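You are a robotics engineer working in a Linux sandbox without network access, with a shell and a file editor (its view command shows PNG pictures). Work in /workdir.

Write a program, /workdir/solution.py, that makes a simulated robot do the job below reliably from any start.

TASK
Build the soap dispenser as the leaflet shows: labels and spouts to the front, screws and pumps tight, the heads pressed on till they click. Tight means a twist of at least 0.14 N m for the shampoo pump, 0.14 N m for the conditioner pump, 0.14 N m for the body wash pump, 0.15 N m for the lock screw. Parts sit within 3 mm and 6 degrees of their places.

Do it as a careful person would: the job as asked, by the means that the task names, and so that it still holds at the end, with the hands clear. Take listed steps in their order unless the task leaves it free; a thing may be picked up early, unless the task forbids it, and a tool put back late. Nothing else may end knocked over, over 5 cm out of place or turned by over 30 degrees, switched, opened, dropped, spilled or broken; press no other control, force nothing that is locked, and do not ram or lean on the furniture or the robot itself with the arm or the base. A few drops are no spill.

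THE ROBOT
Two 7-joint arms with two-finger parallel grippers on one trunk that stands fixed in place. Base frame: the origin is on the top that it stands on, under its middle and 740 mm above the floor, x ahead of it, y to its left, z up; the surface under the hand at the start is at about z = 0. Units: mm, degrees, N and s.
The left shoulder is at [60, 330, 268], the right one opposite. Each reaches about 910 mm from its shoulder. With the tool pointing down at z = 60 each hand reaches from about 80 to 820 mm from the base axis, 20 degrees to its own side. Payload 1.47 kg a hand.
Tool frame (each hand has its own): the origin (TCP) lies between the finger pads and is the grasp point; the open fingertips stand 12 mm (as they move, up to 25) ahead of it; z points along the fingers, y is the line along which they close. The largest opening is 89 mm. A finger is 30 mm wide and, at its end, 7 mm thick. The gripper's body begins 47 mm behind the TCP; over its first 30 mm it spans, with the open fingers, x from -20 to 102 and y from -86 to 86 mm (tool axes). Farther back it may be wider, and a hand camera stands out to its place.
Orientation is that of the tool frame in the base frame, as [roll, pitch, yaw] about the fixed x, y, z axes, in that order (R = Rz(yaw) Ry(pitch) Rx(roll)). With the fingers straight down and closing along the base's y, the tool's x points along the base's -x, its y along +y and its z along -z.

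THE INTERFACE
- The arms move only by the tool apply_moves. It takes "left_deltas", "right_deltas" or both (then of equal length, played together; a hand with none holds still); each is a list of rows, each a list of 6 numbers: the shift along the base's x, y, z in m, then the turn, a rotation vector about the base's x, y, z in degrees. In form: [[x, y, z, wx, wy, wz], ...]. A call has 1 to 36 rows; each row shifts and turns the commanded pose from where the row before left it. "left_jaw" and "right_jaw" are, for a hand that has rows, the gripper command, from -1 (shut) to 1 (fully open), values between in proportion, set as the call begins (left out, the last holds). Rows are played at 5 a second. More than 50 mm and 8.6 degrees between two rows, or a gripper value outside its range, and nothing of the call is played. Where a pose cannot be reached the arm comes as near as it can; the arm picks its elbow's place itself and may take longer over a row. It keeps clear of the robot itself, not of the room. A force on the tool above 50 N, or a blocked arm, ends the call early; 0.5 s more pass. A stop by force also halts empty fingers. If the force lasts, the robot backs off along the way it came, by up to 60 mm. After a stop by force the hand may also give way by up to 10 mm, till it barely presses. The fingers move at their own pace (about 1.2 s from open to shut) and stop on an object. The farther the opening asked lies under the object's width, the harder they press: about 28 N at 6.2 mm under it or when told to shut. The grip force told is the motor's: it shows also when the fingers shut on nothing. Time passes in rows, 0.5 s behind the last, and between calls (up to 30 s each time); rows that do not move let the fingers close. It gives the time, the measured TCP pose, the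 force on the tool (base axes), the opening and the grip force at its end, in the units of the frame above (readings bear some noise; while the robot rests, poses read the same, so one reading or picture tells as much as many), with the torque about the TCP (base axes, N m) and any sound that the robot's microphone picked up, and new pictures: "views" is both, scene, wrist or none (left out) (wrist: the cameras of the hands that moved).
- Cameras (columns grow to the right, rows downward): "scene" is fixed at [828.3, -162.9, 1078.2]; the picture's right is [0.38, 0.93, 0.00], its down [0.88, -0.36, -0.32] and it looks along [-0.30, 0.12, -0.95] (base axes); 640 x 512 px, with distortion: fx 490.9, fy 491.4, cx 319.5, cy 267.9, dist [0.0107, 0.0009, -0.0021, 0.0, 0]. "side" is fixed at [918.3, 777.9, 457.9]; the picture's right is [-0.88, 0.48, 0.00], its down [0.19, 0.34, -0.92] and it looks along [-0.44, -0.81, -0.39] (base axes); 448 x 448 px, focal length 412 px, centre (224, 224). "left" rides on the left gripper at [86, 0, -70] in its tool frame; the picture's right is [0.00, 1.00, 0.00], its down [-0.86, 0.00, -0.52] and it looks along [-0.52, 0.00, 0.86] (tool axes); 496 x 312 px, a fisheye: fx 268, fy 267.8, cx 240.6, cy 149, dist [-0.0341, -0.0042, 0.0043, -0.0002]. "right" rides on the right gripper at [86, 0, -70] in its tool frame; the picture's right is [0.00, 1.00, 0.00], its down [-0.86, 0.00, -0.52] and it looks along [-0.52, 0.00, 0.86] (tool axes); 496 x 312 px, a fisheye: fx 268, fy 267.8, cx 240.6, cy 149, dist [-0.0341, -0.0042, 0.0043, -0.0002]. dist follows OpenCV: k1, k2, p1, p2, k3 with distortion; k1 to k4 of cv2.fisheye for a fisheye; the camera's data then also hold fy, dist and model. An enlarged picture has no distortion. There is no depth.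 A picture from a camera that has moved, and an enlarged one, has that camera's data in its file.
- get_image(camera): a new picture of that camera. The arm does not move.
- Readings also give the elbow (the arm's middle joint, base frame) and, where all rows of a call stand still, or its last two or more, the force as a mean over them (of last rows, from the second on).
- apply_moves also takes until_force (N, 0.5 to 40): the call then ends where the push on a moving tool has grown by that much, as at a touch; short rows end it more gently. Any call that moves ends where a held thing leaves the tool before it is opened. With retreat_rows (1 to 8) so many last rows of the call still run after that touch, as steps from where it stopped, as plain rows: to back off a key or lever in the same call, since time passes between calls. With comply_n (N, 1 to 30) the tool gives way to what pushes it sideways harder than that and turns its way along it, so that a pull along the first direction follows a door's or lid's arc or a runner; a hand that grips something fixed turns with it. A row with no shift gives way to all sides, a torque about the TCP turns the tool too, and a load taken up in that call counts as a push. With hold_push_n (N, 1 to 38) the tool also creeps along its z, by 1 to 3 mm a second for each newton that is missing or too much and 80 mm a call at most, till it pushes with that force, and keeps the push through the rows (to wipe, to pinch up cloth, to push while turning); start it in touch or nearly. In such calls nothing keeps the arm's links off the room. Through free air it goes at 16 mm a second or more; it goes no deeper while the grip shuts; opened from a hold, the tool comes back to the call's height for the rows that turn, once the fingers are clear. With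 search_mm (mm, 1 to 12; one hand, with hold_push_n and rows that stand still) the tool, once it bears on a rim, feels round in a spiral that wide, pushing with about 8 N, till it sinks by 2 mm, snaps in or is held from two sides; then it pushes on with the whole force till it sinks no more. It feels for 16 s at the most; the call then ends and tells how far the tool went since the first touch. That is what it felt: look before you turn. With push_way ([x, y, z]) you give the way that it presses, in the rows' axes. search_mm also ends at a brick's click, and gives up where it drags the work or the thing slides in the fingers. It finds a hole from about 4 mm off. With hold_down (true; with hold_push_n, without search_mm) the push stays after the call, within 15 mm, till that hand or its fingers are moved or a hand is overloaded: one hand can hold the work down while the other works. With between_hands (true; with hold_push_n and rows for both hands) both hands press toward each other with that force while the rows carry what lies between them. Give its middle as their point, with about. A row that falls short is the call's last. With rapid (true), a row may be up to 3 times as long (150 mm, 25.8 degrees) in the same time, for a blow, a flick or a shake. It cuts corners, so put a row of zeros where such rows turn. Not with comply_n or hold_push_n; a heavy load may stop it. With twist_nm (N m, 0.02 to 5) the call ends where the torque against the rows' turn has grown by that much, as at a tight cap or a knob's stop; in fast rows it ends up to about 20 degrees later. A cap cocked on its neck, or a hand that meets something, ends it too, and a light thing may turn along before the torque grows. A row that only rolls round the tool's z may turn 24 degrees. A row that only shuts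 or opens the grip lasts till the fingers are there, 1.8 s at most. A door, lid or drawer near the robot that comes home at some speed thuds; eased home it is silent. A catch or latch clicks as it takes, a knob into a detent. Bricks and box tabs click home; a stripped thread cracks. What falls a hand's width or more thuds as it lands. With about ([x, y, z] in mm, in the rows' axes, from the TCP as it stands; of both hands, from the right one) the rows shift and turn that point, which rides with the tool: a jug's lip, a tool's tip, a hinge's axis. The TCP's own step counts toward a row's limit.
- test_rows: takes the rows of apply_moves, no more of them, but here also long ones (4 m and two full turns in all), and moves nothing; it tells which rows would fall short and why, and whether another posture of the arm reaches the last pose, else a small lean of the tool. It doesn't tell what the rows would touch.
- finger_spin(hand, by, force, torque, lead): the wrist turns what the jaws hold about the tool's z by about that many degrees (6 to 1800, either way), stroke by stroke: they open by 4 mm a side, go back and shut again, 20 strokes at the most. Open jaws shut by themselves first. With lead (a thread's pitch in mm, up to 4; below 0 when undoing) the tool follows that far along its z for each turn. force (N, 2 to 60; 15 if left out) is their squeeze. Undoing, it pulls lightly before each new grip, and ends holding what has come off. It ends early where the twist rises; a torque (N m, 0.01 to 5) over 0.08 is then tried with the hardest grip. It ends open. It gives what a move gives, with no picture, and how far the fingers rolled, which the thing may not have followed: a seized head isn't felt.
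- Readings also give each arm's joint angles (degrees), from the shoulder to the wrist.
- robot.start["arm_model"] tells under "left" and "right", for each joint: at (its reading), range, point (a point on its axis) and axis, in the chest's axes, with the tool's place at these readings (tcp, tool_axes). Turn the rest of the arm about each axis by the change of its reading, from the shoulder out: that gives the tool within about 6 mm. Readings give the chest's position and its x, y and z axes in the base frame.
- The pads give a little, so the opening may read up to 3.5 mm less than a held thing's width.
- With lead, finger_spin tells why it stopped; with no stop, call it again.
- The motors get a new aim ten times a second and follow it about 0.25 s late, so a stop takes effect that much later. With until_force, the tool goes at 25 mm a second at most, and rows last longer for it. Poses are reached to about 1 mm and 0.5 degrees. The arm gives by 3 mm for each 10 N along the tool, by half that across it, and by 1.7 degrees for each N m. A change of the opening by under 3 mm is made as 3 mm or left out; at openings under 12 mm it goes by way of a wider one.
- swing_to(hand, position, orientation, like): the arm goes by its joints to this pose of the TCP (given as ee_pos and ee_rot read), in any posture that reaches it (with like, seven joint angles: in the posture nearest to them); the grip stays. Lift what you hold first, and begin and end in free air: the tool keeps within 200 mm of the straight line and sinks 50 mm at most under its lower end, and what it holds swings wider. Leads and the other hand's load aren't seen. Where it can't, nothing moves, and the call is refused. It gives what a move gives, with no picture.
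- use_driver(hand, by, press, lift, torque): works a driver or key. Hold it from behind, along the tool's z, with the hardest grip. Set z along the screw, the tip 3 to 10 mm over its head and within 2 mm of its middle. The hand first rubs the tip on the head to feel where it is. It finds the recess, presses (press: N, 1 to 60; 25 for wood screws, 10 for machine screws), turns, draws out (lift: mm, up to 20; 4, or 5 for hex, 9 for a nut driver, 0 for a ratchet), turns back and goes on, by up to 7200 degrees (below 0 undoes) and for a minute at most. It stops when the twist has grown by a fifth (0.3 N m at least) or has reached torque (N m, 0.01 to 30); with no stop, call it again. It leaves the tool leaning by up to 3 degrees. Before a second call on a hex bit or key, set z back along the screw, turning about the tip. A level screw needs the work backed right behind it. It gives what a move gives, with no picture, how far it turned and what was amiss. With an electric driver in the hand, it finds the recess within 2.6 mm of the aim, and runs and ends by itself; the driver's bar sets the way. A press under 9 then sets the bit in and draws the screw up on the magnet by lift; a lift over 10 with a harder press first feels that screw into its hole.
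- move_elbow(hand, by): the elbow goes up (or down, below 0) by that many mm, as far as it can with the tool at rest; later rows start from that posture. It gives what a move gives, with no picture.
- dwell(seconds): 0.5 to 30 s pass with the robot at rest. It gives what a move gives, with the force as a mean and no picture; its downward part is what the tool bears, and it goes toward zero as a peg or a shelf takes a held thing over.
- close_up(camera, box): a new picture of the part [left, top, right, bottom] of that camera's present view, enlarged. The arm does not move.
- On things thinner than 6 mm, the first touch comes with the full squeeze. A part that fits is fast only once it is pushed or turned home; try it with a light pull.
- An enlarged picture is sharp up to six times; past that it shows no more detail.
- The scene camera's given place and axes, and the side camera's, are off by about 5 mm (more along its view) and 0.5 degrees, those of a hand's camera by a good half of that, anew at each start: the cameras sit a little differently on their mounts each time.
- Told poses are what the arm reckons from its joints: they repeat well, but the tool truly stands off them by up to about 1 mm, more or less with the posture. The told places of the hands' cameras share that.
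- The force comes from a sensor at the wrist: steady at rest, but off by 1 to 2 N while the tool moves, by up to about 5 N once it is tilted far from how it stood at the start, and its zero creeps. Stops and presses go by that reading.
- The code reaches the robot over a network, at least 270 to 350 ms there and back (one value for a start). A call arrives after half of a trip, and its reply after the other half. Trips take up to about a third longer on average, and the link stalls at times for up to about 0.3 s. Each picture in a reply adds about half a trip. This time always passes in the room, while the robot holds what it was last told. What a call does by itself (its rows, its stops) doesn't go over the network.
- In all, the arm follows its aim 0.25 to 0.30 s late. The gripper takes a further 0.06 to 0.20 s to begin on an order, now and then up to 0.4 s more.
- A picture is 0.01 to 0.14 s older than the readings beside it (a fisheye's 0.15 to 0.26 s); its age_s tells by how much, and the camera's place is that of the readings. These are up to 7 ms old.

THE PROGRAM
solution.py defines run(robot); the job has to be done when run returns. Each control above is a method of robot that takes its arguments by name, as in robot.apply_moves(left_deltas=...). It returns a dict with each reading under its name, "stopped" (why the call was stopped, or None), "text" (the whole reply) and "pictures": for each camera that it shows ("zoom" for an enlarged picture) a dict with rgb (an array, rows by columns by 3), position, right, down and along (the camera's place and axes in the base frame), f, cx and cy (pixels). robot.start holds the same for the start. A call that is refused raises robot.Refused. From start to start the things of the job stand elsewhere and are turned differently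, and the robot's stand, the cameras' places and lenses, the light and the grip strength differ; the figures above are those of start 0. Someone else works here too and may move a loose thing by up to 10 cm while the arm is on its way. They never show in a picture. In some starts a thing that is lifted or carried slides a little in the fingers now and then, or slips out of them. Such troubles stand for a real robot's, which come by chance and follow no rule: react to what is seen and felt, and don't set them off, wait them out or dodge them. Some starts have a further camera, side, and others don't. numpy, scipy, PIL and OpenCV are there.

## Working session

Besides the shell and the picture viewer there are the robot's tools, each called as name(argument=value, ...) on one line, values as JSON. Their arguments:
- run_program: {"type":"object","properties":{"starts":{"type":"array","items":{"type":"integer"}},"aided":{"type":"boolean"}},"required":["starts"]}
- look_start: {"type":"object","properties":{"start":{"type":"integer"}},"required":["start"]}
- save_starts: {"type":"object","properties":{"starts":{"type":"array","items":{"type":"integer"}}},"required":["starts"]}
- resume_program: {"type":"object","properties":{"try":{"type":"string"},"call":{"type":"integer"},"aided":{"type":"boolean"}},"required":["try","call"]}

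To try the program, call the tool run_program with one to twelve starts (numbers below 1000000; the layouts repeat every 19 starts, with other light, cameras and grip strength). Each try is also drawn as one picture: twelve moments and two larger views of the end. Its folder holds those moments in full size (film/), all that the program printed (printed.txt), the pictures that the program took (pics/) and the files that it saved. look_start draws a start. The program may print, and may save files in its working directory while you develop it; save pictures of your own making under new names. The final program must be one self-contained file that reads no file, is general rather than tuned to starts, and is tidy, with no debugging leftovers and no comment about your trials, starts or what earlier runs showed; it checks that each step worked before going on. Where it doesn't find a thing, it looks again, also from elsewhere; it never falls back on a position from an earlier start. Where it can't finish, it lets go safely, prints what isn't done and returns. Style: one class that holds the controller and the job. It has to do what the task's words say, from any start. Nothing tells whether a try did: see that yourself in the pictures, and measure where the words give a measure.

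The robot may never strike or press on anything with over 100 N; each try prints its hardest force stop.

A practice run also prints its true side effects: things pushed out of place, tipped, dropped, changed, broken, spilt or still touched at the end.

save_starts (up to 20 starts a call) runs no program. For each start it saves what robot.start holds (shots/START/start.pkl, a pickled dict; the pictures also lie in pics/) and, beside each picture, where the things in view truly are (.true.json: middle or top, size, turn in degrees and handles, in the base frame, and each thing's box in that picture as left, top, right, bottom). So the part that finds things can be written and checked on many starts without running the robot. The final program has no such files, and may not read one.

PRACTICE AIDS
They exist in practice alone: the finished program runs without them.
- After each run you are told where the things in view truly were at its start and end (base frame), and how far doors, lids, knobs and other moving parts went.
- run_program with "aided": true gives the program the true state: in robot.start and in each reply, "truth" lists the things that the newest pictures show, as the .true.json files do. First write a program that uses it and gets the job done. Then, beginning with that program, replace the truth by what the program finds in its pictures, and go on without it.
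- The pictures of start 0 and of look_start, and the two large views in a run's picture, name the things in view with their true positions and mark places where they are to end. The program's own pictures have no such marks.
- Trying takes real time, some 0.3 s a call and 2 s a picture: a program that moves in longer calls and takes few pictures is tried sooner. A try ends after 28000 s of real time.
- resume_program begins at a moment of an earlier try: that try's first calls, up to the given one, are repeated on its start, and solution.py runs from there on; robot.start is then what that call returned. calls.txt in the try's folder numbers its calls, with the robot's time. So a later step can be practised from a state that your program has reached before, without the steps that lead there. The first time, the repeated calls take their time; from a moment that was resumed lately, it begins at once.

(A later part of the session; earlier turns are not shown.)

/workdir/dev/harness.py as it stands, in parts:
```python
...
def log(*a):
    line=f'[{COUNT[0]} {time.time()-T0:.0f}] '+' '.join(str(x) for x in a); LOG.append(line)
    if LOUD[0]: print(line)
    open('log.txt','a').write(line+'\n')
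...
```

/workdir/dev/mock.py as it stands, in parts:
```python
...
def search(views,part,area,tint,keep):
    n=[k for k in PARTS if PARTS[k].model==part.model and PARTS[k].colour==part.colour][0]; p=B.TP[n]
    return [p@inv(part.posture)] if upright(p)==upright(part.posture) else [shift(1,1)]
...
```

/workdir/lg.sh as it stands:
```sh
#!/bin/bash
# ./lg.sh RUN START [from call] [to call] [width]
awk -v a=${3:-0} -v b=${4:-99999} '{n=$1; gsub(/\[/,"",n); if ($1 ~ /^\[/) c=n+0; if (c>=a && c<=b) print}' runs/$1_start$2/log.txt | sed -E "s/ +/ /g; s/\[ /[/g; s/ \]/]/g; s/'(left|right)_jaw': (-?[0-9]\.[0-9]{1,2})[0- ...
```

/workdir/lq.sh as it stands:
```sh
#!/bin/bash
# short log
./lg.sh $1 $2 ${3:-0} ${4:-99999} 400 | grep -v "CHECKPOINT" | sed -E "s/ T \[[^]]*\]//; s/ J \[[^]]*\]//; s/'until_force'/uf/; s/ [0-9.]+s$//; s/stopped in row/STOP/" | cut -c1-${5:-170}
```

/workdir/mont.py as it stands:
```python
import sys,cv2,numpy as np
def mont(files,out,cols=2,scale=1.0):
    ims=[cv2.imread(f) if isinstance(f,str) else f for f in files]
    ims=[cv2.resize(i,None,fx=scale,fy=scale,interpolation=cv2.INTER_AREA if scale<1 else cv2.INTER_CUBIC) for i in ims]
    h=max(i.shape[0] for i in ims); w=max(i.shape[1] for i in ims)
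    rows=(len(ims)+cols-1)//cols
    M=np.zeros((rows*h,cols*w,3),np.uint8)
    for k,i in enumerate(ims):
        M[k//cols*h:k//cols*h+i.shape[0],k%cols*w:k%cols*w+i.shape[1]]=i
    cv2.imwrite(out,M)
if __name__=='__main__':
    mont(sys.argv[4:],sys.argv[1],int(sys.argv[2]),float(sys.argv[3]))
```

```bash
cd /workdir && ./lq.sh 022 195 132 180 190 | grep -v "find "
```

```text
132 fit32 blue flask [504.77 -73.47 9.23 -82.62 0.] d [0.33 -1.14 -0.77 0. 0. 0.39] score 0.85
132 seated blue flask 0.85 [0.33 -1.14 -0.77 0. 0. 0.39]
132 STEP the yoke t398
132 PLAN yoke right w40 take 0.3 lean 0 wound 83 cost 0.1 
133 r 12 {jaw 0.12} t403 [490. -330.3 68.] y83 l0.2 F [-0.1 -0.3 0.3] gap 50.4 0.0 
134 fit33 yoke [488.48 -329.1 14. 82.93 0.] d [0.05 2.38 0. 0. 0. -0.04] score 0.91
135 r 2 t405 [489.2 -328.6 50.] y83 l0.2 F [0. -0.3 0.3] gap 50.4 0.0 
136 r 3 {uf: 6} t406 [488.5 -328.8 42.4] y83 l0.2 F [0. 0. 0.2] gap 50.4 0.1 
137 r 4 {uf: 3} t408 [488.7 -328.7 38.9] y83 l0.2 F [-0.1 0. 0.3] gap 50.4 0.0 
138 r 3 {jaw -1.0} t410 [488.6 -328.7 39.1] y83 l0.2 F [-1.4 0.3 2.] gap 39.9 27.9 
139 TRUE bottle yoke [489.0, -330.0, 38.0] 83.0 tilt 0
139 r 4 {uf: 7} t412 [488.8 -329. 59.7] y83 l0.1 F [-0.2 -0.2 -1.2] gap 39.9 27.9 
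140 TRUE bottle yoke [471.0, -290.0, 11.0] 115.0 tilt 2
140 r 15 t414 [491.9 -222.9 190.3] y87 l0.1 F [0.1 -0.3 0.] gap 0.0 22.9 STOP 7 ( 
140 TEXT STOP 7 (right hand): the held thing left the tool; the commanded pose is now the measured one
140 FAILED the yoke the yoke slipped out of the fingers
142 r dwell {'seconds': 0.5} t416 [491.9 -222.9 190.] y87 l0.2 F [-0.1 -0.3 0.2] gap 0.0 22.2 
142 TEXT 
143 r 3 {jaw -0.68} t418 [491.8 -222.9 190.] y87 l0.2 F [-0.1 -0.1 0.2] gap 14.1 0.0 
144 r 5 {uf: 8} t420 [491.5 -222.9 215.3] y87 l0.2 F [0. 0. 0.3] gap 14.1 0.1 
145 r 19 t424 [330.1 -540.1 330.7] y-38 l0.2 F [0. -0.3 0.2] gap 14.1 0.1 
148 PLAN yoke right w40 take 0.1 lean 0 wound -70 cost 0.1 
149 r 19 {jaw 0.12} t461 [475.4 -287. 68.3] y-64 l0.2 F [-0.3 -0.2 0.5] gap 50.0 0.1 
150 fit34 yoke [474.28 -293.39 14. -64.27 0.] d [4.74 -3.23 0. 0. 0. -0.24] score 0.53
151 r 17 t467 [329.7 -540. 330.6] y-38 l0.4 F [0. -0.1 0.3] gap 50.0 0.2 
155 r 11 t475 [497.8 -314.6 163.1] y-49 l0.0 F [-0.3 -0.3 0.4] gap 50.0 0.1 
157 r 17 t480 [492.9 -257.2 94.4] y61 l0.3 F [0. -0.1 0.1] gap 50.0 0.1 
158 examined [470.4 -289.38 6.86 -64.9 2.05] 0.85
158 fit35 examined [470.4 -289.4 6.88 -64.91 2.06] d [-0.72 -4.96 -7.12 -0. 2.06 -0.86] score 0.85
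158 PLAN yoke right w40 take 0.1 lean 2 wound -70 cost 0.1 
159 r 20 {jaw 0.12} t489 [469.9 -290.4 65.7] y-65 l2.1 F [-0.4 0. 0.1] gap 50.0 0.0 
160 fit36 yoke [470.29 -288.62 6.86 -64.97 2.05] d [-0.73 0.23 -0.03 0. -0. -0.07] score 0.76
161 r 2 t491 [470.4 -289.3 47.5] y-65 l2.0 F [0. -0.3 0.6] gap 50.0 0.1 
162 r 4 {uf: 6} t493 [470. -289.7 35.2] y-65 l2.1 F [-0.2 0. 0.4] gap 50.0 0.1 
163 r 5 {uf: 3} t495 [470. -289.8 31.9] y-65 l2.1 F [-0.3 0.1 0.2] gap 50.0 0.1 
164 TRUE bottle yoke [470.0, -290.0, 11.0] 115.0 tilt 2
164 r 3 {jaw -1.0} t497 [470. -289.9 32.1] y-65 l2.0 F [-0.4 -0.2 0.4] gap 39.9 27.4 
165 TRUE bottle yoke [471.0, -290.0, 32.0] 115.0 tilt 2
165 r 4 {uf: 7} t498 [470.4 -289.1 52.7] y-65 l2.0 F [-0.3 -0.4 -0.9] gap 39.9 27.4 
166 TRUE bottle yoke [480.0, -188.0, 15.0] 174.0 tilt 1
166 r 27 t502 [481.9 -173.8 169.5] y2 l1.1 F [-0.3 -0.1 0.1] gap 18.1 1.6 STOP 12 
166 TEXT STOP 12 (right hand): the held thing left the tool; the commanded pose is now the measured one
166 FAILED the yoke the yoke slipped out of the fingers
167 TRUE bottle yoke [482.0, -169.0, 9.0] 173.0 tilt 18
168 r dwell {'seconds': 0.5} t504 [482. -173.8 169.6] y2 l1.0 F [-0.2 -0.1 0.3] gap 0.0 23.1 
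168 TEXT 
169 r 3 {jaw -0.68} t506 [482. -173.8 169.6] y2 l1.0 F [-0.2 -0.2 0.3] gap 14.1 0.1 
170 r 5 {uf: 8} t508 [481.8 -173.7 194.2] y2 l1.1 F [-0.2 -0.2 -0.1] gap 14.1 0.0 
171 r 14 t512 [330.1 -540.8 329.6] y-38 l0.2 F [-0.3 0.1 0.5] gap 14.1 0.1 
174 PLAN yoke left w40 take inf lean 0 wound -137 cost 0.0 
174 FAILED the yoke there is no way to grip the yoke
176 r dwell {'seconds': 0.5} t545 [330.3 -540.6 329.5] y-38 l0.2 F [-0.3 0.1 0.5] gap 14.1 0.0 
176 TEXT 
176 STEP the yoke t545
179 PLAN yoke left w40 take inf lean 0 wound -137 cost 0.0 
179 FAILED the yoke there is no way to grip the yoke
```

```bash
cd /workdir && for d in runs/01[58]_* runs/02[12]_*; do f=$d/log.txt; [ -f $f ] || continue; grep -n "held thing left the tool\|FAILED.*slipped" $f | grep FAILED | cut -d: -f1 | while read n; do echo "== $(basename $d)"; sed -n "$((n-7)),$((n+3))p" $f | grep -v "TEXT\|dwell" | sed -E "s/ +/ /g; s/ F \[.*gap/ gap/; s/ J \[[^]]*\]//; s/^\[([0-9]+) [0-9]+\]/\1/" | grep -v "fit[0-9]" | tail -6 | cut -c1-120; done; done
```

```text
== 015_start85
33 TRUE drip pan [628.0, -215.0, 15.0] 71.0 tilt 5
33 r 22 t144 [ 600.9 -166.6 171.7] y57 l0.3 gap 0.0 22.5 stopped in row 8 ( {'heard': 'thud'}
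33 FAILED the drip pan the pan slipped out of the fingers
35 r 3 {'right_jaw': -0.6853932584269663} t146 [ 601. -166.4 171.6] y57 l0.3 gap 13.9 0.0 
36 r 5 t148 [ 600.9 -166.5 197.1] y57 l0.2 gap 13.9 0.0 
37 r 15 t153 [ 329.5 -539.9 329.8] y-38 l0.1 gap 13.9 0.0 
== 015_start85
91 TRUE drip grid [595.0, 314.0, 16.0] 93.0 tilt 0
91 l 15 t327 [592.8 268.3 177.4] y-76 l0.3 gap 0.0 23.2 stopped in row 5 ( 
91 FAILED the drip grid the grid slipped out of the fingers
93 l 3 {'left_jaw': -0.6853932584269663} t329 [592.8 268.2 177.3] y-76 l0.3 gap 13.9 0.2 
94 l 5 t331 [592.8 268.3 203.1] y-76 l0.2 gap 13.9 0.0 
95 l 17 t336 [329.6 539.2 330.2] y38 l0.1 gap 13.9 0.0 
== 015_start86
51 TRUE drip grid [579.0, 170.0, 16.0] 90.0 tilt 0
51 l 14 t188 [570.3 134. 181.4] y-89 l0.4 gap 0.0 20.7 stopped in row 5 ( 
51 FAILED the drip grid the grid slipped out of the fingers
53 l 3 {'left_jaw': -0.6853932584269663} t190 [570.5 134.2 181.5] y-89 l0.4 gap 14.0 0.0 
54 l 5 t192 [570.4 133.9 206.8] y-89 l0.4 gap 14.0 0.1 
55 l 19 t197 [330.4 540.9 330. ] y38 l0.1 gap 14.0 0.1 
== 015_start93
77 TRUE shampoo flask [641.0, -118.0, 35.0] -32.0 tilt 88
77 l 27 t255 [534.2 34.6 231.4] y14 l0.2 gap 8.7 0.9 stopped in row 17 
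77 FAILED the orange flask the orange flask slipped out of the fingers
78 TRUE shampoo flask [640.0, -120.0, 34.0] -28.0 tilt 84
79 l 5 t257 [533.9 35. 256.6] y14 l0.3 gap 0.0 22.6 
80 l 17 t262 [329.5 540.4 330.9] y38 l0.1 gap 0.0 22.9 
== 018_start142
137 TRUE bottle yoke [558.0, -186.0, 17.0] 55.0 tilt 5
137 r 21 t390 [ 550.8 -157.9 169.5] y46 l0.4 gap 0.0 22.4 stopped in row 9 ( {'heard': 'thud'}
137 FAILED the yoke the yoke slipped out of the fingers
139 r 3 {'right_jaw': -0.6853932584269663} t392 [ 550.8 -157.7 169.4] y46 l0.4 gap 14.0 0.1 
140 r 5 t394 [ 550.6 -158.2 194.5] y46 l0.3 gap 14.0 0.1 
141 r 15 t398 [ 329.4 -539.8 329.9] y-38 l0.3 gap 14.0 0.0 
== 018_start147
425 TRUE screw [([279.0, 197.0, 130.0], 4), ([447.0, 75.0, 119.0], 4)]
425 l 19 t1331 [326.4 225.7 252.7] y-1 l0.5 gap 0.0 20.1 stopped in row 9 ( 
425 FAILED tightening the second screw the left hand was stopped: stopped in row 9 (left hand): the held thing left the 
427 l 3 {'left_jaw': -0.6853932584269663} t1333 [326.3 225.5 252.9] y-1 l0.4 gap 13.9 0.2 
428 l 5 t1335 [326.4 225.6 277.6] y-1 l0.5 gap 13.9 0.0 
429 l 12 t1338 [329.7 539.8 329.8] y38 l0.1 gap 13.9 0.2 
== 018_start150
206 TRUE drip grid [574.0, 332.0, 20.0] 67.0 tilt 3
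206 l 32 t449 [571.9 318.2 177.2] y59 l0.4 gap 0.0 22.4 stopped in row 7 ( {'heard': 'thud'}
206 FAILED the drip grid the grid slipped out of the fingers
208 l 3 {'left_jaw': -0.6853932584269663} t451 [572. 318.2 177.1] y59 l0.4 gap 14.1 0.2 
209 l 5 t453 [571.8 318. 201.9] y59 l0.4 gap 14.1 0.1 
210 l 12 t457 [329.6 539.5 330.3] y38 l0.1 gap 14.1 0.0 
== 018_start150
254 TRUE shampoo flask [561.0, 94.0, 83.0] -130.0 tilt 0
254 l 27 t587 [576.2 123.6 231.8] y66 l0.2 gap 24.3 1.0 stopped in row 23 {'heard': 'thud'}
254 FAILED the orange flask the orange flask slipped out of the fingers
256 l 5 t589 [575.7 123.5 256.8] y66 l0.2 gap 0.0 22.5 
257 l 16 t593 [330.1 539.5 329.2] y38 l0.1 gap 0.0 23.0 
260 find stand [ 535.59 76.82 0. -111.5 0. ] [0.72 0.71 0.59 0.53]
== 018_start151
131 TRUE bottle yoke [516.0, -284.0, 16.0] 133.0 tilt 3
131 r 21 t373 [ 544. -246.3 170.1] y-23 l0.1 gap 19.5 1.0 stopped in row 12 {'heard': 'thud'}
131 FAILED the yoke the yoke slipped out of the fingers
132 TRUE bottle yoke [517.0, -284.0, 15.0] 133.0 tilt 2
133 r 5 t376 [ 544.4 -246.1 195.6] y-23 l0.1 gap 0.0 20.2 
134 r 13 t380 [ 330. -540.5 330.4] y-38 l0.1 gap 0.0 20.5 
== 021_start180
90 l 4 {'until_force': 7} t284 [ 453.6 -185.1 111.4] y-89 l0.1 gap 46.5 26.9 
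91 TRUE shampoo flask [456.0, -209.0, 70.0] 89.0 tilt 22
91 TRUE body wash flask [456.0, -270.0, 67.0] 91.0 tilt 0
91 l 15 t286 [ 477.1 -158.4 226.1] y-79 l0.3 gap 5.7 1.6 stopped in row 5 ( 
91 FAILED the orange flask the orange flask slipped out of the fingers
94 l 3 {'left_jaw': -0.6853932584269663} t289 [ 477. -158.6 226. ] y-79 l0.4 gap 14.1 0.0 
== 022_start188
51 l 4 {'until_force': 3} t192 [582.2 355.1 41.6] y87 l0.4 gap 17.7 0.0 
52 l 3 {'left_jaw': -1.0} t194 [582.1 355.1 41.6] y87 l0.4 gap 8.1 27.5 
53 TRUE drip grid [583.0, 355.0, 16.0] 87.0 tilt 0
53 l 4 {'until_force': 7} t196 [581.7 355.1 62.1] y87 l0.4 gap 0.0 22.4 stopped in row 4 ( 
53 FAILED the drip grid the grid slipped out of the fingers
56 l 3 {'left_jaw': -0.6853932584269663} t199 [581.7 355.1 62. ] y87 l0.4 gap 13.9 0.1 
== 022_start191
135 TRUE bottle yoke [493.0, -310.0, 37.0] 89.0 tilt 0
135 r 4 {'until_force': 7} t407 [ 492.6 -309.2 60.1] y89 l0.1 gap 40.0 27.4 
136 TRUE bottle yoke [494.0, -309.0, 17.0] 88.0 tilt 0
136 r 14 t409 [ 491.2 -291.1 166.2] y91 l0.2 gap 0.0 3.5 stopped in row 4 ( 
136 FAILED the yoke the yoke slipped out of the fingers
139 r 3 {'right_jaw': -0.6853932584269663} t413 [ 491.3 -290.9 166.2] y91 l0.1 gap 13.9 0.1 
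== 022_start195
139 TRUE bottle yoke [489.0, -330.0, 38.0] 83.0 tilt 0
139 r 4 {'until_force': 7} t412 [ 488.8 -329. 59.7] y83 l0.1 gap 39.9 27.9 
140 TRUE bottle yoke [471.0, -290.0, 11.0] 115.0 tilt 2
140 r 15 t414 [ 491.9 -222.9 190.3] y87 l0.1 gap 0.0 22.9 stopped in row 7 ( 
140 FAILED the yoke the yoke slipped out of the fingers
143 r 3 {'right_jaw': -0.6853932584269663} t418 [ 491.8 -222.9 190. ] y87 l0.2 gap 14.1 0.0 
== 022_start195
165 TRUE bottle yoke [471.0, -290.0, 32.0] 115.0 tilt 2
165 r 4 {'until_force': 7} t498 [ 470.4 -289.1 52.7] y-65 l2.0 gap 39.9 27.4 
166 TRUE bottle yoke [480.0, -188.0, 15.0] 174.0 tilt 1
166 r 27 t502 [ 481.9 -173.8 169.5] y2 l1.1 gap 18.1 1.6 stopped in row 12 
166 FAILED the yoke the yoke slipped out of the fingers
167 TRUE bottle yoke [482.0, -169.0, 9.0] 173.0 tilt 18
```

```bash
cd /workdir && ls runs/022_start195/snap* runs/022_start190/snap* | head; ls runs/022_start190/film | head -20; ls runs/022_start190/pics | sed -n 1,400p | awk 'NR%25==0'
```

```text
runs/022_start190/snap_561_failed.jpg
runs/022_start190/snap_569_failed.jpg
runs/022_start190/snap_665_end.jpg
runs/022_start195/snap_141_failed.jpg
runs/022_start195/snap_167_failed.jpg
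runs/022_start195/snap_175_failed.jpg
runs/022_start195/snap_180_failed.jpg
runs/022_start195/snap_185_failed.jpg
runs/022_start195/snap_190_failed.jpg
runs/022_start195/snap_269_failed.jpg
00_0s.png
01_89s.png
02_158s.png
03_227s.png
04_321s.png
05_401s.png
06_566s.png
07_701s.png
08_959s.png
09_1420s.png
10_1670s.png
11_1883s.png
027_zoom.json
067_zoom.png
129_zoom.json
185_zoom.png
226_zoom.json
338_zoom.png
427_zoom.json
490_zoom.png
537_zoom.json
578_zoom.png
614_zoom.json
666_left.png
```

```bash
cd /workdir && python3 mont.py /tmp/m.jpg 2 1.0 runs/022_start195/snap_167_failed.jpg runs/022_start190/snap_561_failed.jpg runs/022_start190/film/10_1670s.png runs/022_start190/snap_569_failed.jpg
```

```text
(no output)
```

View /tmp/m.jpg

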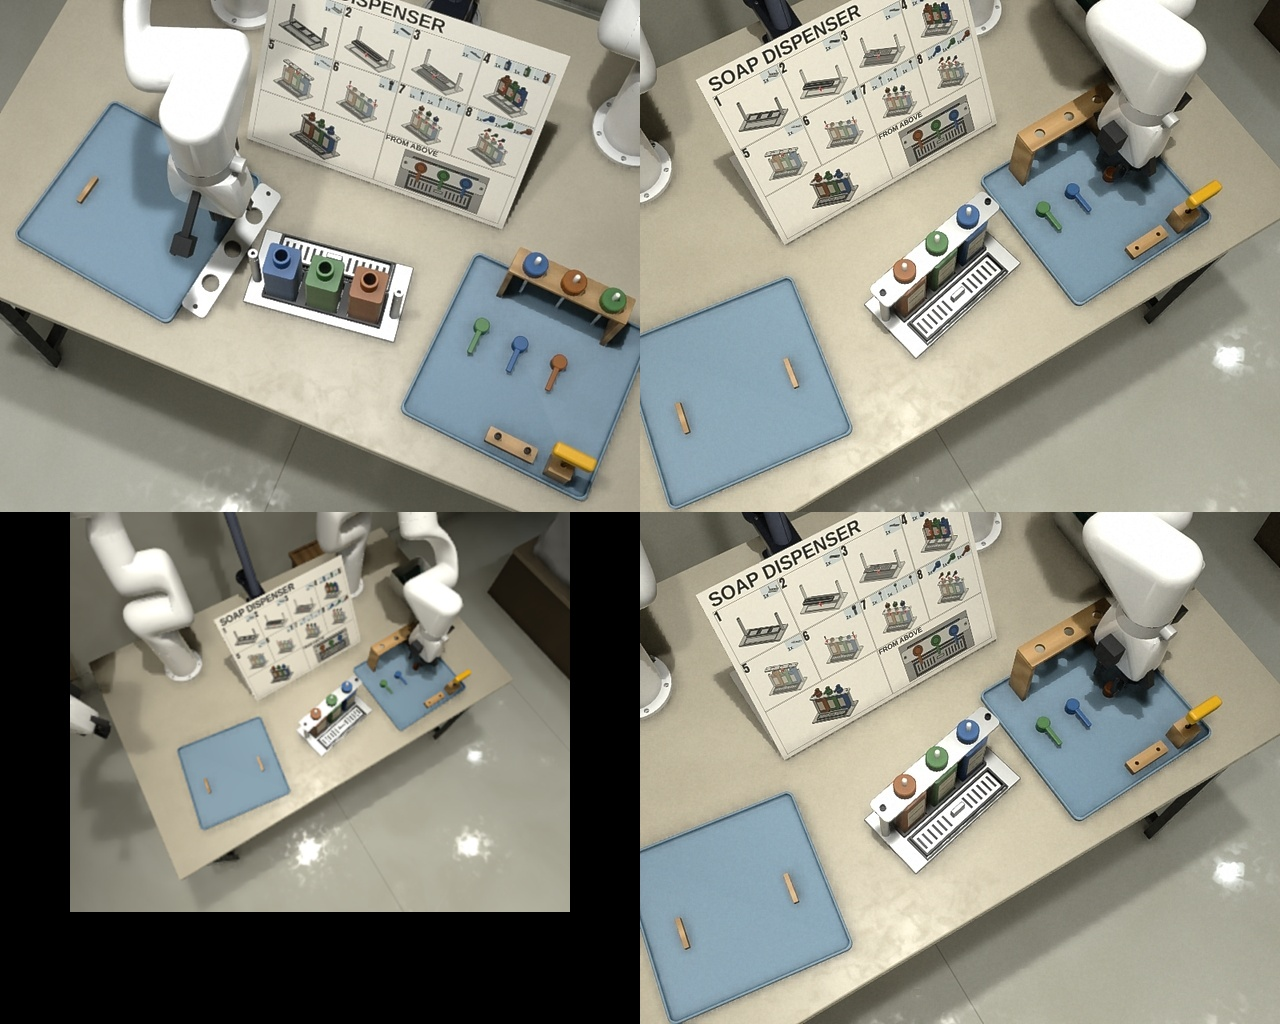

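```bash
cd /workdir && for s in 184 187 188 189 190 191 193 194 200 201 202; do echo "== $s $(tail -3 runs/022_start$s/log.txt | grep -o '^\[[0-9]* [0-9]*\]' | tail -1)"; grep -h "\] \(touched\|tip \|stroke\|SPOILED\|LOCK \|short key\|FAILED\)" runs/022_start$s/log.txt | sed -E 's/^\[[0-9]+ [0-9]+\] //; s/^LOCK .*/|/; s/stroke \(([-0-9.]{1,4})[0-9]*, ([-0-9.]{1,4})[0-9]*, 0\) (.)[a-z]*/s(\1,\2)\3/; s/s\(0.0,0.0\)//; s/short key/K/; s/touched/t/; s/ +/ /g' | cut -c1-40 | tr '\n' ';'; echo; done
```

```text
== 184 [664 9614]
|;t 1.6;tip -1.6 -0.4 c1.84;t -0.1;tip -0.0 +0.0 c1.85;T 3.7;|;t -0.2;tip -0.4 +0.0 c1.62;T 3.8;K [0. 0.] 1.5;
== 187 [617 9836]
|;t 0.4;tip -0.8 -0.4 c1.64;F 0.1;s(-1.0,0.0)T 3.6;|;t -0.2;tip +0.2 +0.2 c1.84;T 3.7;K [0. 0.] 1.6;
== 188 [762 12105]
FAILED the drip grid the grid slipped ou;|;t 5.4;tip +0.6 -0.2 c0.96;F -6.7;s(-1.0,0.0)T -2.9;s(1.0,0.0)T -2.8;s(-0.5,0.87)T -2.8;s(-0.5,-0.8)T -2.7;s(0.5,0.87)T -2.8;s(0.5,-0.8)T -2.9;s(-2.0,0.0)T -2.7;s(-1.5,0.87)T -2.8;s(-1.5,-0.8)T -2.8;s(1.5,0.87)T -2.9;s(1.5,-0.8)T -2.8;FAILED tightening the screws the key doe;|;t 6.5;tip -2.4 +0.2 c1.76;t 0.0;tip -0.4 +0.0 c0.88;T 3.9;|;t 0.0;tip -0.0 +0.2 c1.59;F 0.2;s(-1.0,0.0)T 4.1;K [0. 0.] 1.5;
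== 189 [753 10703]
|;t 12.1;tip +1.0 -0.4 c1.92;T 3.8;|;t -0.1;tip -0.4 +0.2 c1.77;T 3.9;K [0. 0.] 43.6;K [-0.9 0. ] 43.6;K [0.9 0. ] 43.7;K [-0.45 0.78] 43.6;K [-0.45 -0.78] 43.5;K [0.45 0.78] 43.4;K [ 0.45 -0.78] 43.6;K [-1.8 0. ] 43.4;K [-1.35 0.78] 43.5;K [-1.35 -0.78] 43.6;K [1.35 0.78] 43.6;K [ 1.35 -0.78] 43.6;K [1.8 0. ] 43.7;K [-2.25 0.78] 43.6;K [-2.25 -0.78] 43.6;K [0. 1.57] 43.5;K [ 0. -1.57] 43.5;K [-2.7 0. ] 43.4;K [-0.9 1.57] 43.7;K [-0.9 -1.57] 43.6;K [0.9 1.57] 43.5;K [ 0.9 -1.57] 43.4;K [2.25 0.78] 43.7;t -3.9;tip +0.8 -0.8 c0.51;K [0. 0.] 47.4;K [-0.9 0. ] 47.4;K [0.9 0. ] 47.5;K [-0.45 0.78] 47.4;K [-0.45 -0.78] 47.5;K [0.45 0.78] 47.6;K [ 0.45 -0.78] 47.5;K [-1.8 0. ] 47.0;K [-1.35 0.78] 47.5;K [-1.35 -0.78] 47.4;K [1.35 0.78] 47.5;K [ 1.35 -0.78] 47.5;K [1.8 0. ] 47.5;K [-2.25 0.78] 47.5;K [-2.25 -0.78] 47.4;K [0. 1.57] 47.4;K [ 0. -1.57] 47.4;K [-2.7 0. ] 47.3;K [-0.9 1.57] 47.3;K [-0.9 -1.57] 47.4;K [0.9 1.57] 47.5;K [ 0.9 -1.57] 47.5;K [2.25 0.78] 47.5;t -0.1;tip +7.0 +0.8 c0.59;t 5.9;tip -1.8 +0.2 c1.78;t 0.0;tip -0.0 -0.2 c1.79;K [0. 0.] 1.7;
== 190 [664 9929]
|;SPOILED ('take', 8, 5);t 1.9;tip +8.6 +0.2 c0.35;tip -6.4 -1.4 c0.46;tip +8.4 -0.2 c0.94;t 6.3;tip -2.0 +0.0 c1.69;t -0.1;tip -0.0 -0.2 c1.76;T 3.8;|;t -0.1;tip -0.4 +0.2 c1.60;T 3.8;K [0. 0.] 1.7;FAILED the orange head the left hand was;FAILED the orange head the left hand was;
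== 191 [643 10438]
FAILED the yoke the yoke slipped out of ;|;SPOILED ('take', 4, -5);t 2.9;tip -5.6 -4.0 c0.67;t 0.0;tip -0.2 +4.0 c0.80;t 5.9;tip -2.8 -0.2 c1.75;t -0.0;tip -0.0 +0.0 c1.75;T 3.8;|;t -0.0;tip -0.0 +0.2 c1.42;T 3.7;K [0. 0.] 1.5;
== 193 [703 9939]
|;t -0.1;tip -1.0 -0.4 c1.67;T 3.8;|;t 3.8;tip -0.0 +0.4 c1.26;T 3.6;SPOILED ('stow', 6, 5);K [0. 0.] 47.3;K [-0.9 0. ] 47.3;K [0.9 0. ] 47.1;K [-0.45 0.78] 47.4;K [-0.45 -0.78] 47.2;K [0.45 0.78] 47.3;K [ 0.45 -0.78] 47.4;K [-1.8 0. ] 47.5;K [-1.35 0.78] 47.3;K [-1.35 -0.78] 47.2;K [1.35 0.78] 47.3;K [ 1.35 -0.78] 47.1;K [1.8 0. ] 47.1;K [-2.25 0.78] 47.5;K [-2.25 -0.78] 47.1;K [0. 1.57] 47.2;K [ 0. -1.57] 47.2;K [-2.7 0. ] 47.2;K [-0.9 1.57] 47.2;K [-0.9 -1.57] 47.0;K [0.9 1.57] 47.3;K [ 0.9 -1.57] 47.3;K [2.25 0.78] 47.2;t -0.4;tip -1.2 -1.2 c0.40;tip -6.0 -1.4 c0.31;tip +3.2 -1.0 c0.44;tip +0.8 +3.6 c0.42;tip +9.0 -0.6 c0.64;t 6.1;tip -1.0 +0.4 c1.45;K [0. 0.] 1.6;
== 194 [636 9624]
|;t 10.8;tip -0.2 +0.0 c1.68;T 3.6;SPOILED ('second', 8, -4);|;t 1.6;tip -5.4 +3.8 c0.44;tip -4.4 -0.2 c1.29;t 6.2;tip -2.8 +0.2 c1.60;t -0.1;tip -0.2 +0.2 c1.59;T 3.6;K [0. 0.] 9.0;
== 200 [607 9376]
|;t 0.2;tip -0.2 -0.4 c1.92;T 4.0;|;t -0.0;tip -0.2 +0.0 c1.72;T 3.8;K [0. 0.] 1.2;
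== 201 [743 10571]
|;t -0.6;tip -3.8 +0.0 c1.53;t 0.0;tip +0.2 +0.2 c1.69;T 3.5;|;t -0.1;tip -0.2 -0.4 c1.56;T 3.9;K [0. 0.] 43.9;K [-0.9 0. ] 43.8;K [0.9 0. ] 43.9;K [-0.45 0.78] 43.7;K [-0.45 -0.78] 43.8;K [0.45 0.78] 43.8;K [ 0.45 -0.78] 44.1;K [-1.8 0. ] 43.5;K [-1.35 0.78] 43.9;K [-1.35 -0.78] 43.7;K [1.35 0.78] 44.0;K [ 1.35 -0.78] 44.0;K [1.8 0. ] 43.8;K [-2.25 0.78] 43.6;K [-2.25 -0.78] 43.6;K [0. 1.57] 43.8;K [ 0. -1.57] 43.9;K [-2.7 0. ] 43.8;K [-0.9 1.57] 43.7;K [-0.9 -1.57] 43.5;K [0.9 1.57] 44.0;K [ 0.9 -1.57] 43.9;K [2.25 0.78] 43.9;t 1.9;tip +2.8 +0.2 c0.64;t 0.0;tip +0.2 +0.0 c1.27;K [0. 0.] 2.0;
== 202 [594 8758]
|;t 0.8;tip -0.6 -0.2 c1.73;T 3.7;|;t -0.2;tip -0.0 -0.2 c1.61;T 3.9;K [0. 0.] 1.3;
```

```bash
cd /workdir && for s in 184 187 188 189 190 191 193 194 200 201 202; do echo -n "$s: "; grep -h "\] \(short\|dipped\|slid\)" runs/022_start$s/log.txt | sed -E 's/^\[[0-9]+ [0-9]+\] //; s/ ?[-\[0-9].*//; s/short //; s/(orange|green|blue|first|second) /\1_/' | awk '{k=$0; gsub(/range_|reen_|lue_|irst_|econd_/,"",k); print k}' | uniq -c | awk '$1>1||$2=="slid"{printf "%s%s×%s ", $2,$3,$1}'; echo; done; tail -1 runs/022_start195/log.txt | cut -c1-30
```

```text
184: slidbflask×1 slidyoke×2 fscrew×3 sscrew×6 opump×4 gpump×6 bpump×6 
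187: gflask×2 ohead×2 
188: fscrew×16 sscrew×9 ghead×2 
189: sscrew×3 key×47 
190: slidgflask×1 fscrew×3 sscrew×2 
191: slidpan×1 slidgflask×1 sscrew×9 ohead×2 bhead×2 
193: slidbflask×1 sscrew×3 key×24 
194: slidgflask×1 fscrew×11 
200: gpump×3 bhead×2 
201: slidoflask×1 slidgflask×1 sscrew×26 key×24 
202: slidgrid×1 
[907 9456] TIME UP
```

```bash
cd /workdir && for s in 201 188 194 191 184; do echo "== $s"; grep -h "\] \(short [a-z]* screw\|moved\|STEP the [a-z]* screw\)\|held [a-z]* screw" runs/022_start$s/log.txt | sed -E 's/^\[[0-9]+ [0-9]+\] +//; s/short [a-z]* screw//; s/ +/ /g; s/fit[0-9]+ held [a-z]+ screw \[[^]]*\]/H/; s/\[ /[/g; s/ \]/]/g' | awk '/STEP/{f=1} f' | grep -v "^moved" | tr '\n' ';' | cut -c1-1150; echo; done
```

```text
== 201
STEP the first screw t475;H d [0.16 0.25 -0.03 -0.02 0.2 0.03] score 0.88;H d [-0.03 -0.07 -0.09 0.54 0.69 -0.04] score 0.92; [0. 0.] -0.2;STEP the second screw t583;H d [0.07 0.03 -0. 0.04 -0.02 0.] score 0.85;H d [-0.21 -0.04 0.02 0.12 0.45 -0.] score 0.88; [0. 0.] 11.6; [0. 0.] 11.5; [-0.9 0.] 11.5; [0.9 0.] 11.4; [-0.45 0.78] 11.4; [-0.45 -0.78] 11.6; [0.45 0.78] 11.5; [0.45 -0.78] 11.5; [-1.8 0.] 11.6; [-1.35 0.78] 11.7; [-1.35 -0.78] 11.4; [1.35 0.78] 11.4; [1.35 -0.78] 11.5; [1.8 0.] 11.6; [-2.25 0.78] 11.6; [-2.25 -0.78] 11.5; [0. 1.57] 5.5; [-0.9 1.57] 5.5; [0.9 1.57] 5.5; [-0.45 2.35] 5.5; [-0.45 0.78] 5.5; [0.45 2.35] 5.5; [0.45 0.78] 5.5; [-1.8 1.57] 5.7; [-1.35 2.35] 5.6; [-1.35 0.78] -0.5;

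== 188
STEP the first screw t502;H d [-1.1 -0.52 -0.01 -0.15 0.13 -0.05] score 0.80;H d [-0.52 -0.16 -0.06 -0.65 0.8 0.02] score 0.89; [0. 0.] 5.6; [0. 0.] 5.8; [-0.9 0.] 5.4; [0.9 0.] 5.7; [-0.45 0.78] 5.5; [-0.45 -0.78] 5.6; [0.45 0.78] 5.8; [0.45 -0.78] 5.6; [-1.8 0.] 5.5; [-1.35 0.78] 5.6; [-1.35 -0.78] 5.5; [1.35 0.78] 5.7; [1.35 -0.78] 5.6; [1.8 0.] 5.5; [-2.25 0.78] 5.6; [-2.25 -0.78] -0.6;STEP the second screw t665;H d [-1.24 0.1 -0. 0.05 0.08 -0.] score 0.84;H d [-0. -0.03 0.04 0.22 -0.14 -0.] score 0.92; [0. 0.] 5.9; [0. 0.] 5.8; [-0.9 0.] 5.8; [0.9 0.] 5.9; [-0.45 0.78] 5.8; [-0.45 -0.78] 5.6; [0.45 0.78] 5.8; [0.45 -0.78] 5.8; [-1.8 0.] 1.5;

== 194
STEP the first screw t440;H d [0.06 0.54 -0.02 0.16 0.12 0.06] score 0.90;H d [-0.21 -0.05 -0.04 0.64 0.4 -0.04] score 0.88; [0. 0.] 5.5; [0. 0.] 5.2; [-0.9 0.] 5.4; [0.9 0.] 5.4; [-0.45 0.78] 5.4; [-0.45 -0.78] 5.2; [0.45 0.78] 5.2; [0.45 -0.78] 5.4; [-1.8 0.] 5.4; [-1.35 0.78] 5.3; [-1.35 -0.78] -0.8;STEP the second screw t581;H d [-0.06 0.23 -0. 0.06 -0. 0.] score 0.81;H d [-0.17 -0.07 0.01 0.3 -0.06 -0.] score 0.86; [0. 0.] 0.2;

== 191
STEP the first screw t498;H d [-0.33 -0.02 -0.02 -0.02 0.23 -0.] score 0.91;H d [-0.04 -0.06 0.04 -0.04 -0.11 -0.01] score 0.88; [0. 0.] -0.4;STEP the second screw t607;H d [-0.14 0.2 -0. 0.05 0.14 -0.] score 0.91;H d [-0.28 -0.08 0.02 0.08 0.62 -0.01] score 0.90; [0. 0.] 5.8; [0. 0.] 5.6; [-0.9 0.] 5.6; [0.9 0.] 5.6; [-0.45 0.78] 5.5; [-0.45 -0.78] 5.2; [0.45 0.78] 5.4; [0.45 -0.78] 5.4; [-1.8 0.] -0.2;

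== 184
STEP the first screw t456;H d [0.51 -0.7 -0. -0.04 -0.04 -0.09] score 0.90;H d [0.12 -0.04 0.06 0.19 -0.47 -0.01] score 0.92; [0. 0.] 6.6; [0. 0.] 5.7; [-0.9 0.] -0.3;STEP the second screw t570;H d [-1.08 0.12 -0. 0.13 0.12 -0.] score 0.83;H d [0.02 -0.04 -0.02 0.51 0.46 -0.] score 0.91; [0. 0.] 5.7; [0. 0.] 5.7; [-0.9 0.] 4.8; [0.9 0.] 6.0; [-0.45 0.78] 5.9; [-0.45 -0.78] -0.2;
```

```bash
cd /workdir && cat > dev/spots.py <<'E'
import re,glob,sys,numpy as np
np.set_printoptions(suppress=True,precision=2,linewidth=170)
kind=sys.argv[1]; within=float(sys.argv[2]); out=[]
for f in sorted(glob.glob('runs/018_*/log.txt')+glob.glob('runs/02[12]_*/log.txt')):
    n=0
    for l in open(f):
        m=re.search(r'\] short (\w+ )?'+kind+r' \[ *(\S+) +(\S+) *\] (\S+)',l)
        if 'PLAN' in l: hand=re.search(' (left|right) ',l)[1]; n=0; lean=re.search(r'lean (\d+)',l)[1]
        if m:
            n+=1
            if float(m[4])<within: out.append((f[5:17],hand[0],lean,n,float(m[2]),float(m[3].strip(']')),float(m[4])))
P=np.array([o[4:6] for o in out]); print(len(P),'mean',P.mean(0),'sd',P.std(0))
from collections import Counter
print(sorted(Counter(map(lambda p:tuple(map(float,p)),P)).items(),key=lambda x:-x[1]))
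print([o for o in out if o[3]>=8])
E
python3 dev/spots.py screw 3.5; python3 dev/spots.py pump 1.9; grep -h "\] mount" runs/022_start{188,194,191,201,202}/log.txt | grep -v scene | cut -c1-120
```

```text
87 mean [-0.27 -0.05] sd [0.73 0.38]
[((0.0, 0.0), 48), ((-0.9, 0.0), 15), ((0.9, 0.0), 5), ((-1.8, 0.0), 4), ((-0.45, -0.78), 3), ((-0.45, 0.78), 3), ((0.0, -1.57), 2), ((-1.35, 0.78), 2), ((-2.25, -0.78), 2), ((1.35, -0.78), 1), ((2.25, 0.78), 1), ((-1.35, -0.78), 1)]
[('018_start135', 'l', '12', 8, -1.8, 0.0, 0.6), ('018_start141', 'l', '12', 17, 0.0, -1.57, -1.2), ('018_start142', 'l', '0', 17, 0.0, -1.57, 0.9), ('018_start147', 'l', '0', 9, -1.35, 0.78, 0.0), ('021_start178', 'l', '0', 12, 1.35, -0.78, -0.2), ('021_start187', 'l', '0', 23, 2.25, 0.78, 1.5), ('021_start188', 'l', '12', 15, -2.25, -0.78, -0.7), ('022_start188', 'l', '12', 16, -2.25, -0.78, -0.6), ('022_start188', 'l', '0', 9, -1.8, 0.0, 1.5), ('022_start191', 'l', '0', 9, -1.8, 0.0, -0.2), ('022_start194', 'l', '12', 11, -1.35, -0.78, -0.8), ('022_start195', 'l', '12', 73, 0.0, 0.0, 1.6), ('022_start195', 'l', '12', 73, 0.0, 0.0, 1.6), ('022_start195', 'l', '12', 73, 0.0, 0.0, 1.7), ('022_start201', 'l', '0', 26, -1.35, 0.78, -0.5)]
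96 mean [-0.    0.03] sd [0.26 0.16]
[((0.0, 0.0), 85), ((-0.9, 0.0), 4), ((0.9, 0.0), 3), ((0.45, 0.78), 3), ((-0.45, 0.78), 1)]
[]
[15 424] mount left [ 2.22  4.77  3.82 -0.44 -0.15  0.12] stand [ 537.51   76.79    0.   -111.19    0.  ] [0.87 0.8  0.6
[26 604] mount right [-0.23  0.05  8.19 -0.12 -0.02  0.44] stand [ 538.18   76.76    0.   -111.62    0.  ] [0.73 0.79 0.
[14 402] mount left [ 2.02 -0.5  -1.87  0.18  0.18  0.04] stand [459.79  22.93   0.    21.94   0.  ] [0.85 0.83 0.86 0.8
[24 538] mount right [ 0.32 -1.25 -1.33  0.2  -0.11  0.01] stand [460.28  23.97   0.    21.56   0.  ] [0.84 0.87 0.67 0.
[14 464] mount left [-0.74 -0.7   3.64 -0.15  0.03  0.23] stand [491.61   5.28   0.   111.43   0.  ] [0.66 0.82 0.69 0.9
[25 657] mount right [-0.08 -1.01 -4.46  0.12 -0.01  0.25] stand [491.26   4.71   0.   111.42   0.  ] [0.85 0.87 0.89 0.
[15 460] mount left [-1.85 -0.98 -2.64 -0.45 -0.39 -0.13] stand [538.79  96.38   0.   -16.72   0.  ] [0.85 0.87 0.77 0.7
[27 651] mount right [ 3.08  4.53  5.74 -0.01 -0.16  0.65] stand [538.93  96.68   0.   -17.21   0.  ] [0.86 0.85 0.77 0.
[14 449] mount left [ 2.4  -2.32 -1.19  0.12  0.   -0.04] stand [527.3    6.42   0.   -33.73   0.  ] [0.82 0.87 0.83 0.7
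[23 615] mount right [ 0.95 -0.99 -2.94 -0.01  0.19  0.14] stand [526.93   6.05   0.   -33.49   0.  ] [0.88 0.81 0.75 0.
```

```bash
cd /workdir && cat src/a_geom.py | sed -n 1,81p; sed -n 1,150p src/d_search.py
```

```text
"""Builds the soap dispenser of the leaflet with two arms.

Every part is a small solid model whose edges are fitted to pictures. The scene camera tells
roughly where things are; the hand cameras, calibrated on the stand, measure each part before it
is gripped, again in the fingers, and the place where it goes. Lengths are mm, angles degrees.
"""
import math
import re
from collections import Counter, namedtuple
from functools import lru_cache, partial
from itertools import product

import cv2
import numpy as np
from scipy.fft import fft2, ifft2
from scipy.optimize import least_squares
from scipy.spatial.transform import Rotation


# ---------------------------------------------------------------- poses (4 x 4 matrices)

def shift(x=0.0, y=0.0, z=0.0):
    pose = np.eye(4)
    pose[:3, 3] = x, y, z
    return pose


def turn(x=0.0, y=0.0, z=0.0):
    pose = np.eye(4)
    pose[:3, :3] = Rotation.from_rotvec([x, y, z], degrees=True).as_matrix()
    return pose


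def flat(x, y, z, yaw):
    return shift(x, y, z) @ turn(z=yaw)


def nudge(step):
    """The pose for six numbers: a shift and a rotation vector."""
    return shift(*step[:3]) @ turn(*step[3:])


def inv(pose):
    return np.linalg.inv(pose)


def apply(pose, points):
    return np.asarray(points, float) @ pose[:3, :3].T + pose[:3, 3]


def heading(vector):
    return math.degrees(math.atan2(vector[1], vector[0]))


def yaw_of(pose):
    return heading(pose[:, 0])


def lean_of(pose):
    return math.degrees(math.acos(np.clip(pose[2, 2], -1, 1)))


def wrap(angle, period=360.0):
    return (angle + period / 2) % period - period / 2


def apart(a, b):
    """The distance of two poses, seen from above."""
    return float(np.linalg.norm(a[:2, 3] - b[:2, 3]))


def differ(a, b, distance, angle):
    error = inv(a) @ b
    return (np.linalg.norm(error[:3, 3]) > distance
            or Rotation.from_matrix(error[:3, :3]).magnitude() > math.radians(angle))


def downward(yaw, pitch=0.0):
    """The tool pointing down with its camera toward yaw; pitch swings the fingers that way."""
    return turn(z=yaw) @ turn(x=180) @ turn(y=pitch)



# ---------------------------------------------------------------- searching

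def chroma(image):
    """Red and blue against green, whatever the brightness."""
    light = np.log(np.asarray(image, np.float32) + 6.0)
    return light[..., [0, 2]] - light[..., [1]]


def likeness(image, colour, tint):
    """How much pixels have a colour, from 0 to 1. Tint: the chroma of the bare table."""
    wanted = np.array(CHROMAS[colour], np.float32)
    size = np.linalg.norm(wanted)
    seen = chroma(image) - np.float32(tint)
    along, across = seen @ wanted / size ** 2, seen @ (wanted[::-1] * np.float32([1, -1])) / size ** 2
    return np.clip(2.5 * along - 0.5, 0, 1) * np.exp(-(across / (0.45 * np.maximum(along, 0.4))) ** 2)


def overhead(views, level, area, cell):
    """The views laid flat on a level, rows along x; also each cell's place and whether it is seen."""
    xs, ys = (np.arange(low, high, cell) for low, high in area)
    places = np.stack(np.meshgrid(xs, ys, [level], indexing="ij"), -1)[:, :, 0]
    image, margin = np.zeros(places.shape, np.float32), np.zeros(places.shape[:2])
    for view in views:
        pixels = project(view, places)
        inside = np.minimum(pixels, np.array(view["image"].shape[1::-1]) - 1 - pixels).min(-1)
        better = inside > margin
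        image[better], margin[better] = sample(view["image"], pixels)[better], inside[better]
    return image, places, margin > 2


def search(views, part, area, tint, keep, cell=1.6):
    """The likeliest places, as level poses on its floor, of a part that is somewhere in the area."""
    image, places, seen = overhead(views, part.floor + part.level, area, cell)
    shape = [cv2.getOptimalDFTSize(size) for size in seen.shape]
    spectrum = fft2(edge_field(image, 1.2) @ np.complex64([1, 1j]) * seen, shape)
    points, tangents, shown = contour(part.model, apply(inv(part.posture), [0, 0, 1e4]), cell)
    points, tangents = apply(part.posture, points), tangents @ part.posture[:3, :3].T
    near = shown & (np.abs(points[:, 2] - part.level) < 6) & (np.abs(tangents[:, 2]) < 0.2)
    points, tangents = points[near], tangents[near]
    count = max(1, round(math.radians(part.period) * np.abs(points[:, :2]).max() / cell / 2.5))
    best, yaws = np.zeros(seen.shape), np.zeros(seen.shape)
    for yaw in np.arange(count) * part.period / count:
        cells = np.round(apply(turn(z=yaw), points)[:, :2] / cell).astype(int) % shape
        stencil = np.zeros(shape, np.complex64)
        np.add.at(stencil, tuple(cells.T), (apply(turn(z=yaw), tangents) @ [1, -1j, 0]) ** 2 / len(points))
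        score = ifft2(spectrum * fft2(stencil).conj()).real[:len(seen), :seen.shape[1]]
        yaws[score > best] = yaw
        best = np.maximum(best, score)
    if part.colour and upright(part.posture):
        best *= cv2.GaussianBlur(likeness(image, part.colour, tint), (0, 0), 6 / cell) + 0.2
    elif part.colour:  # a label or a glare may cover most of a lying part
        disc = cv2.getStructuringElement(cv2.MORPH_ELLIPSE, (round(part.level / cell) | 1,) * 2)
        colour = cv2.morphologyEx(likeness(image, part.colour, tint) ** 4, cv2.MORPH_CLOSE, disc)
        best *= cv2.GaussianBlur(colour, (0, 0), part.level / 2.5 / cell) + 0.05
    poses = []
    for _ in range(keep):
        index = np.unravel_index(np.argmax(best), best.shape)
        poses.append(flat(*places[index][:2], part.floor, yaws[index]))
        best[np.linalg.norm(places - places[index], axis=2) < (8 if upright(part.posture) else 16)] = 0
    return poses


def dark_spots(views, area, near, reach, others, tint):
    """The places of small dark things in the open; clear ones and those within reach of near come first."""
    image, places, seen = overhead(views, 17, area, 1.0)
    light = np.log(image.mean(2) + 10)
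    dark = cv2.morphologyEx(light, cv2.MORPH_BLACKHAT, cv2.getStructuringElement(cv2.MORPH_ELLIPSE, (21, 21)))
    grey = np.exp(-((chroma(image) - np.float32(tint)) ** 2).sum(2) / 0.5 ** 2)
    dark = cv2.GaussianBlur(dark * grey, (0, 0), 3.0) * seen
    peaks = (dark == cv2.dilate(dark, np.ones((13, 13)))) & (dark > 0.1)
    ranks = dark[peaks] / (1 + (np.linalg.norm(places[peaks] - near, axis=1) / reach) ** 2)
    spots = places[peaks][np.argsort(-ranks)]
    spots = spots[ground(relief(others, 10), spots) < 100]
    return spots[np.any([in_sight(view, spots, others) for view in views], 0)]


def darkness(view, point):
    """How much darker than their surroundings the narrow things near a point show, from 0 to 1."""
    size = 2 * round(7 / grain(view, point)) + 1
    light = np.log(view["image"].max(2) + 4)
    return np.clip(cv2.morphologyEx(light, cv2.MORPH_BLACKHAT, np.ones((size, size))) / 0.8, 0, 1)


def silhouette(view, dark, pose, others, shifts):
    """For level shifts of a screw's pose: how much darker it shows than a narrow band round it."""
    eye = apply(inv(pose), view["pose"][:3, 3])
    across = np.array([-eye[1], eye[0], 0]) / np.linalg.norm(eye[:2])
    spots = np.array([side * across + [0, 0, z] for z in np.arange(-5.25, 30, 1.5) for side in np.arange(-7.2, 7.3, 1.2)])
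    behind = spots + 0.3 * (spots - eye)
    inner, rim, outer = (hidden(grown(SCREW, by), behind, eye) for by in (0, 0.9, 2.4))
    points = apply(pose, spots)
    weights = in_sight(view, apply(pose, spots + 0.03 * (eye - spots)), others) * inner / inner.sum()
    weights = weights - in_sight(view, points) * (outer & ~rim) / (outer & ~rim).sum()
    used = weights != 0
    return sample(dark, project(view, points[used] + shifts[:, None])) @ weights[used] if used.any() else np.zeros(len(shifts))


def fit_screw(views, spot, others):
    """The pose of a screw that stands or lies near a spot on the floor, and how well the views bear it out."""
    darks = [darkness(view, spot[:3, 3]) for view in views]

    def darkest(start, offsets):
        shifts = np.array([(x, y, 0.0) for x, y in product(offsets, repeat=2)])
        scores = np.mean([silhouette(view, dark, start, others, shifts) for view, dark in zip(views, darks)], 0)
        return shift(*shifts[scores.argmax()]) @ start, scores.max()

    def edges(start, span, spin):
        pivot = shift(*apply(start, [0, 0, 12]))
        return fit(views, SCREW, start, (span, span, 0, 0, 0, spin * (not upright(start))), others, 1.2, pivot)

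    starts = [spot] + [spot @ turn(z=yaw) @ LYING["screw"] for yaw in range(0, 360, 10)]
    rough = sorted((darkest(start, np.arange(-14, 14.1)) for start in starts), key=lambda each: -each[1])
    fits = [edges(pose, 3, 8) for pose, _ in rough[:8]] + [edges(start, 8.5, 15) for start in starts[::3]]
    return best_of((pose, np.cbrt(score ** 2 * darkest(pose, [0])[1])) for pose, score in fits)


def colour_share(views, part, pose, tint):
    """How much of a part's faces shows its colour."""
    shares = [np.zeros(1)]
    for view in views:
        eye = apply(inv(pose), view["pose"][:3, 3])
        solid = max(part.model, key=lambda s: s.width * s.depth * (s.high - s.low))
        rim, normals = outline(solid, 3.0)
        rings = [np.column_stack([rim - 2.5 * normals, np.full(len(rim), solid.high)]),
                 np.column_stack([rim, np.full(len(rim), solid.high - 5)])]
        points = np.vstack(rings)
        points = apply(pose, points[~hidden(part.model, points, eye)])
        points = points[in_sight(view, points)]
        if len(points):
            shares.append(likeness(sample(view["image"], project(view, points)), part.colour, tint))
    return float(np.concatenate(shares).mean())


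def shows_label(view, pose):
    """Whether the front of a flask at this pose is paler in its middle than near its ends."""
    middle, ends = (np.median(sample(view["image"], project(view, apply(pose, points))).mean(1))
                    for points in ([[x, -23, z] for x in range(-12, 13, 4) for z in heights]
                                   for heights in (range(34, 80, 4), (12, 16, 93, 97))))
    return middle > 1.3 * ends


def table_tint(views, stand):
    """The chroma of the table round the stand."""
    rim, normals = outline(STAND[0], 6.0)
    points = apply(stand, np.column_stack([rim + 14 * normals, np.zeros(len(rim))]))
    return np.median(np.vstack([chroma(sample(view["image"], project(view, points)))[in_sight(view, points)]
                                for view in views]), axis=0)
```

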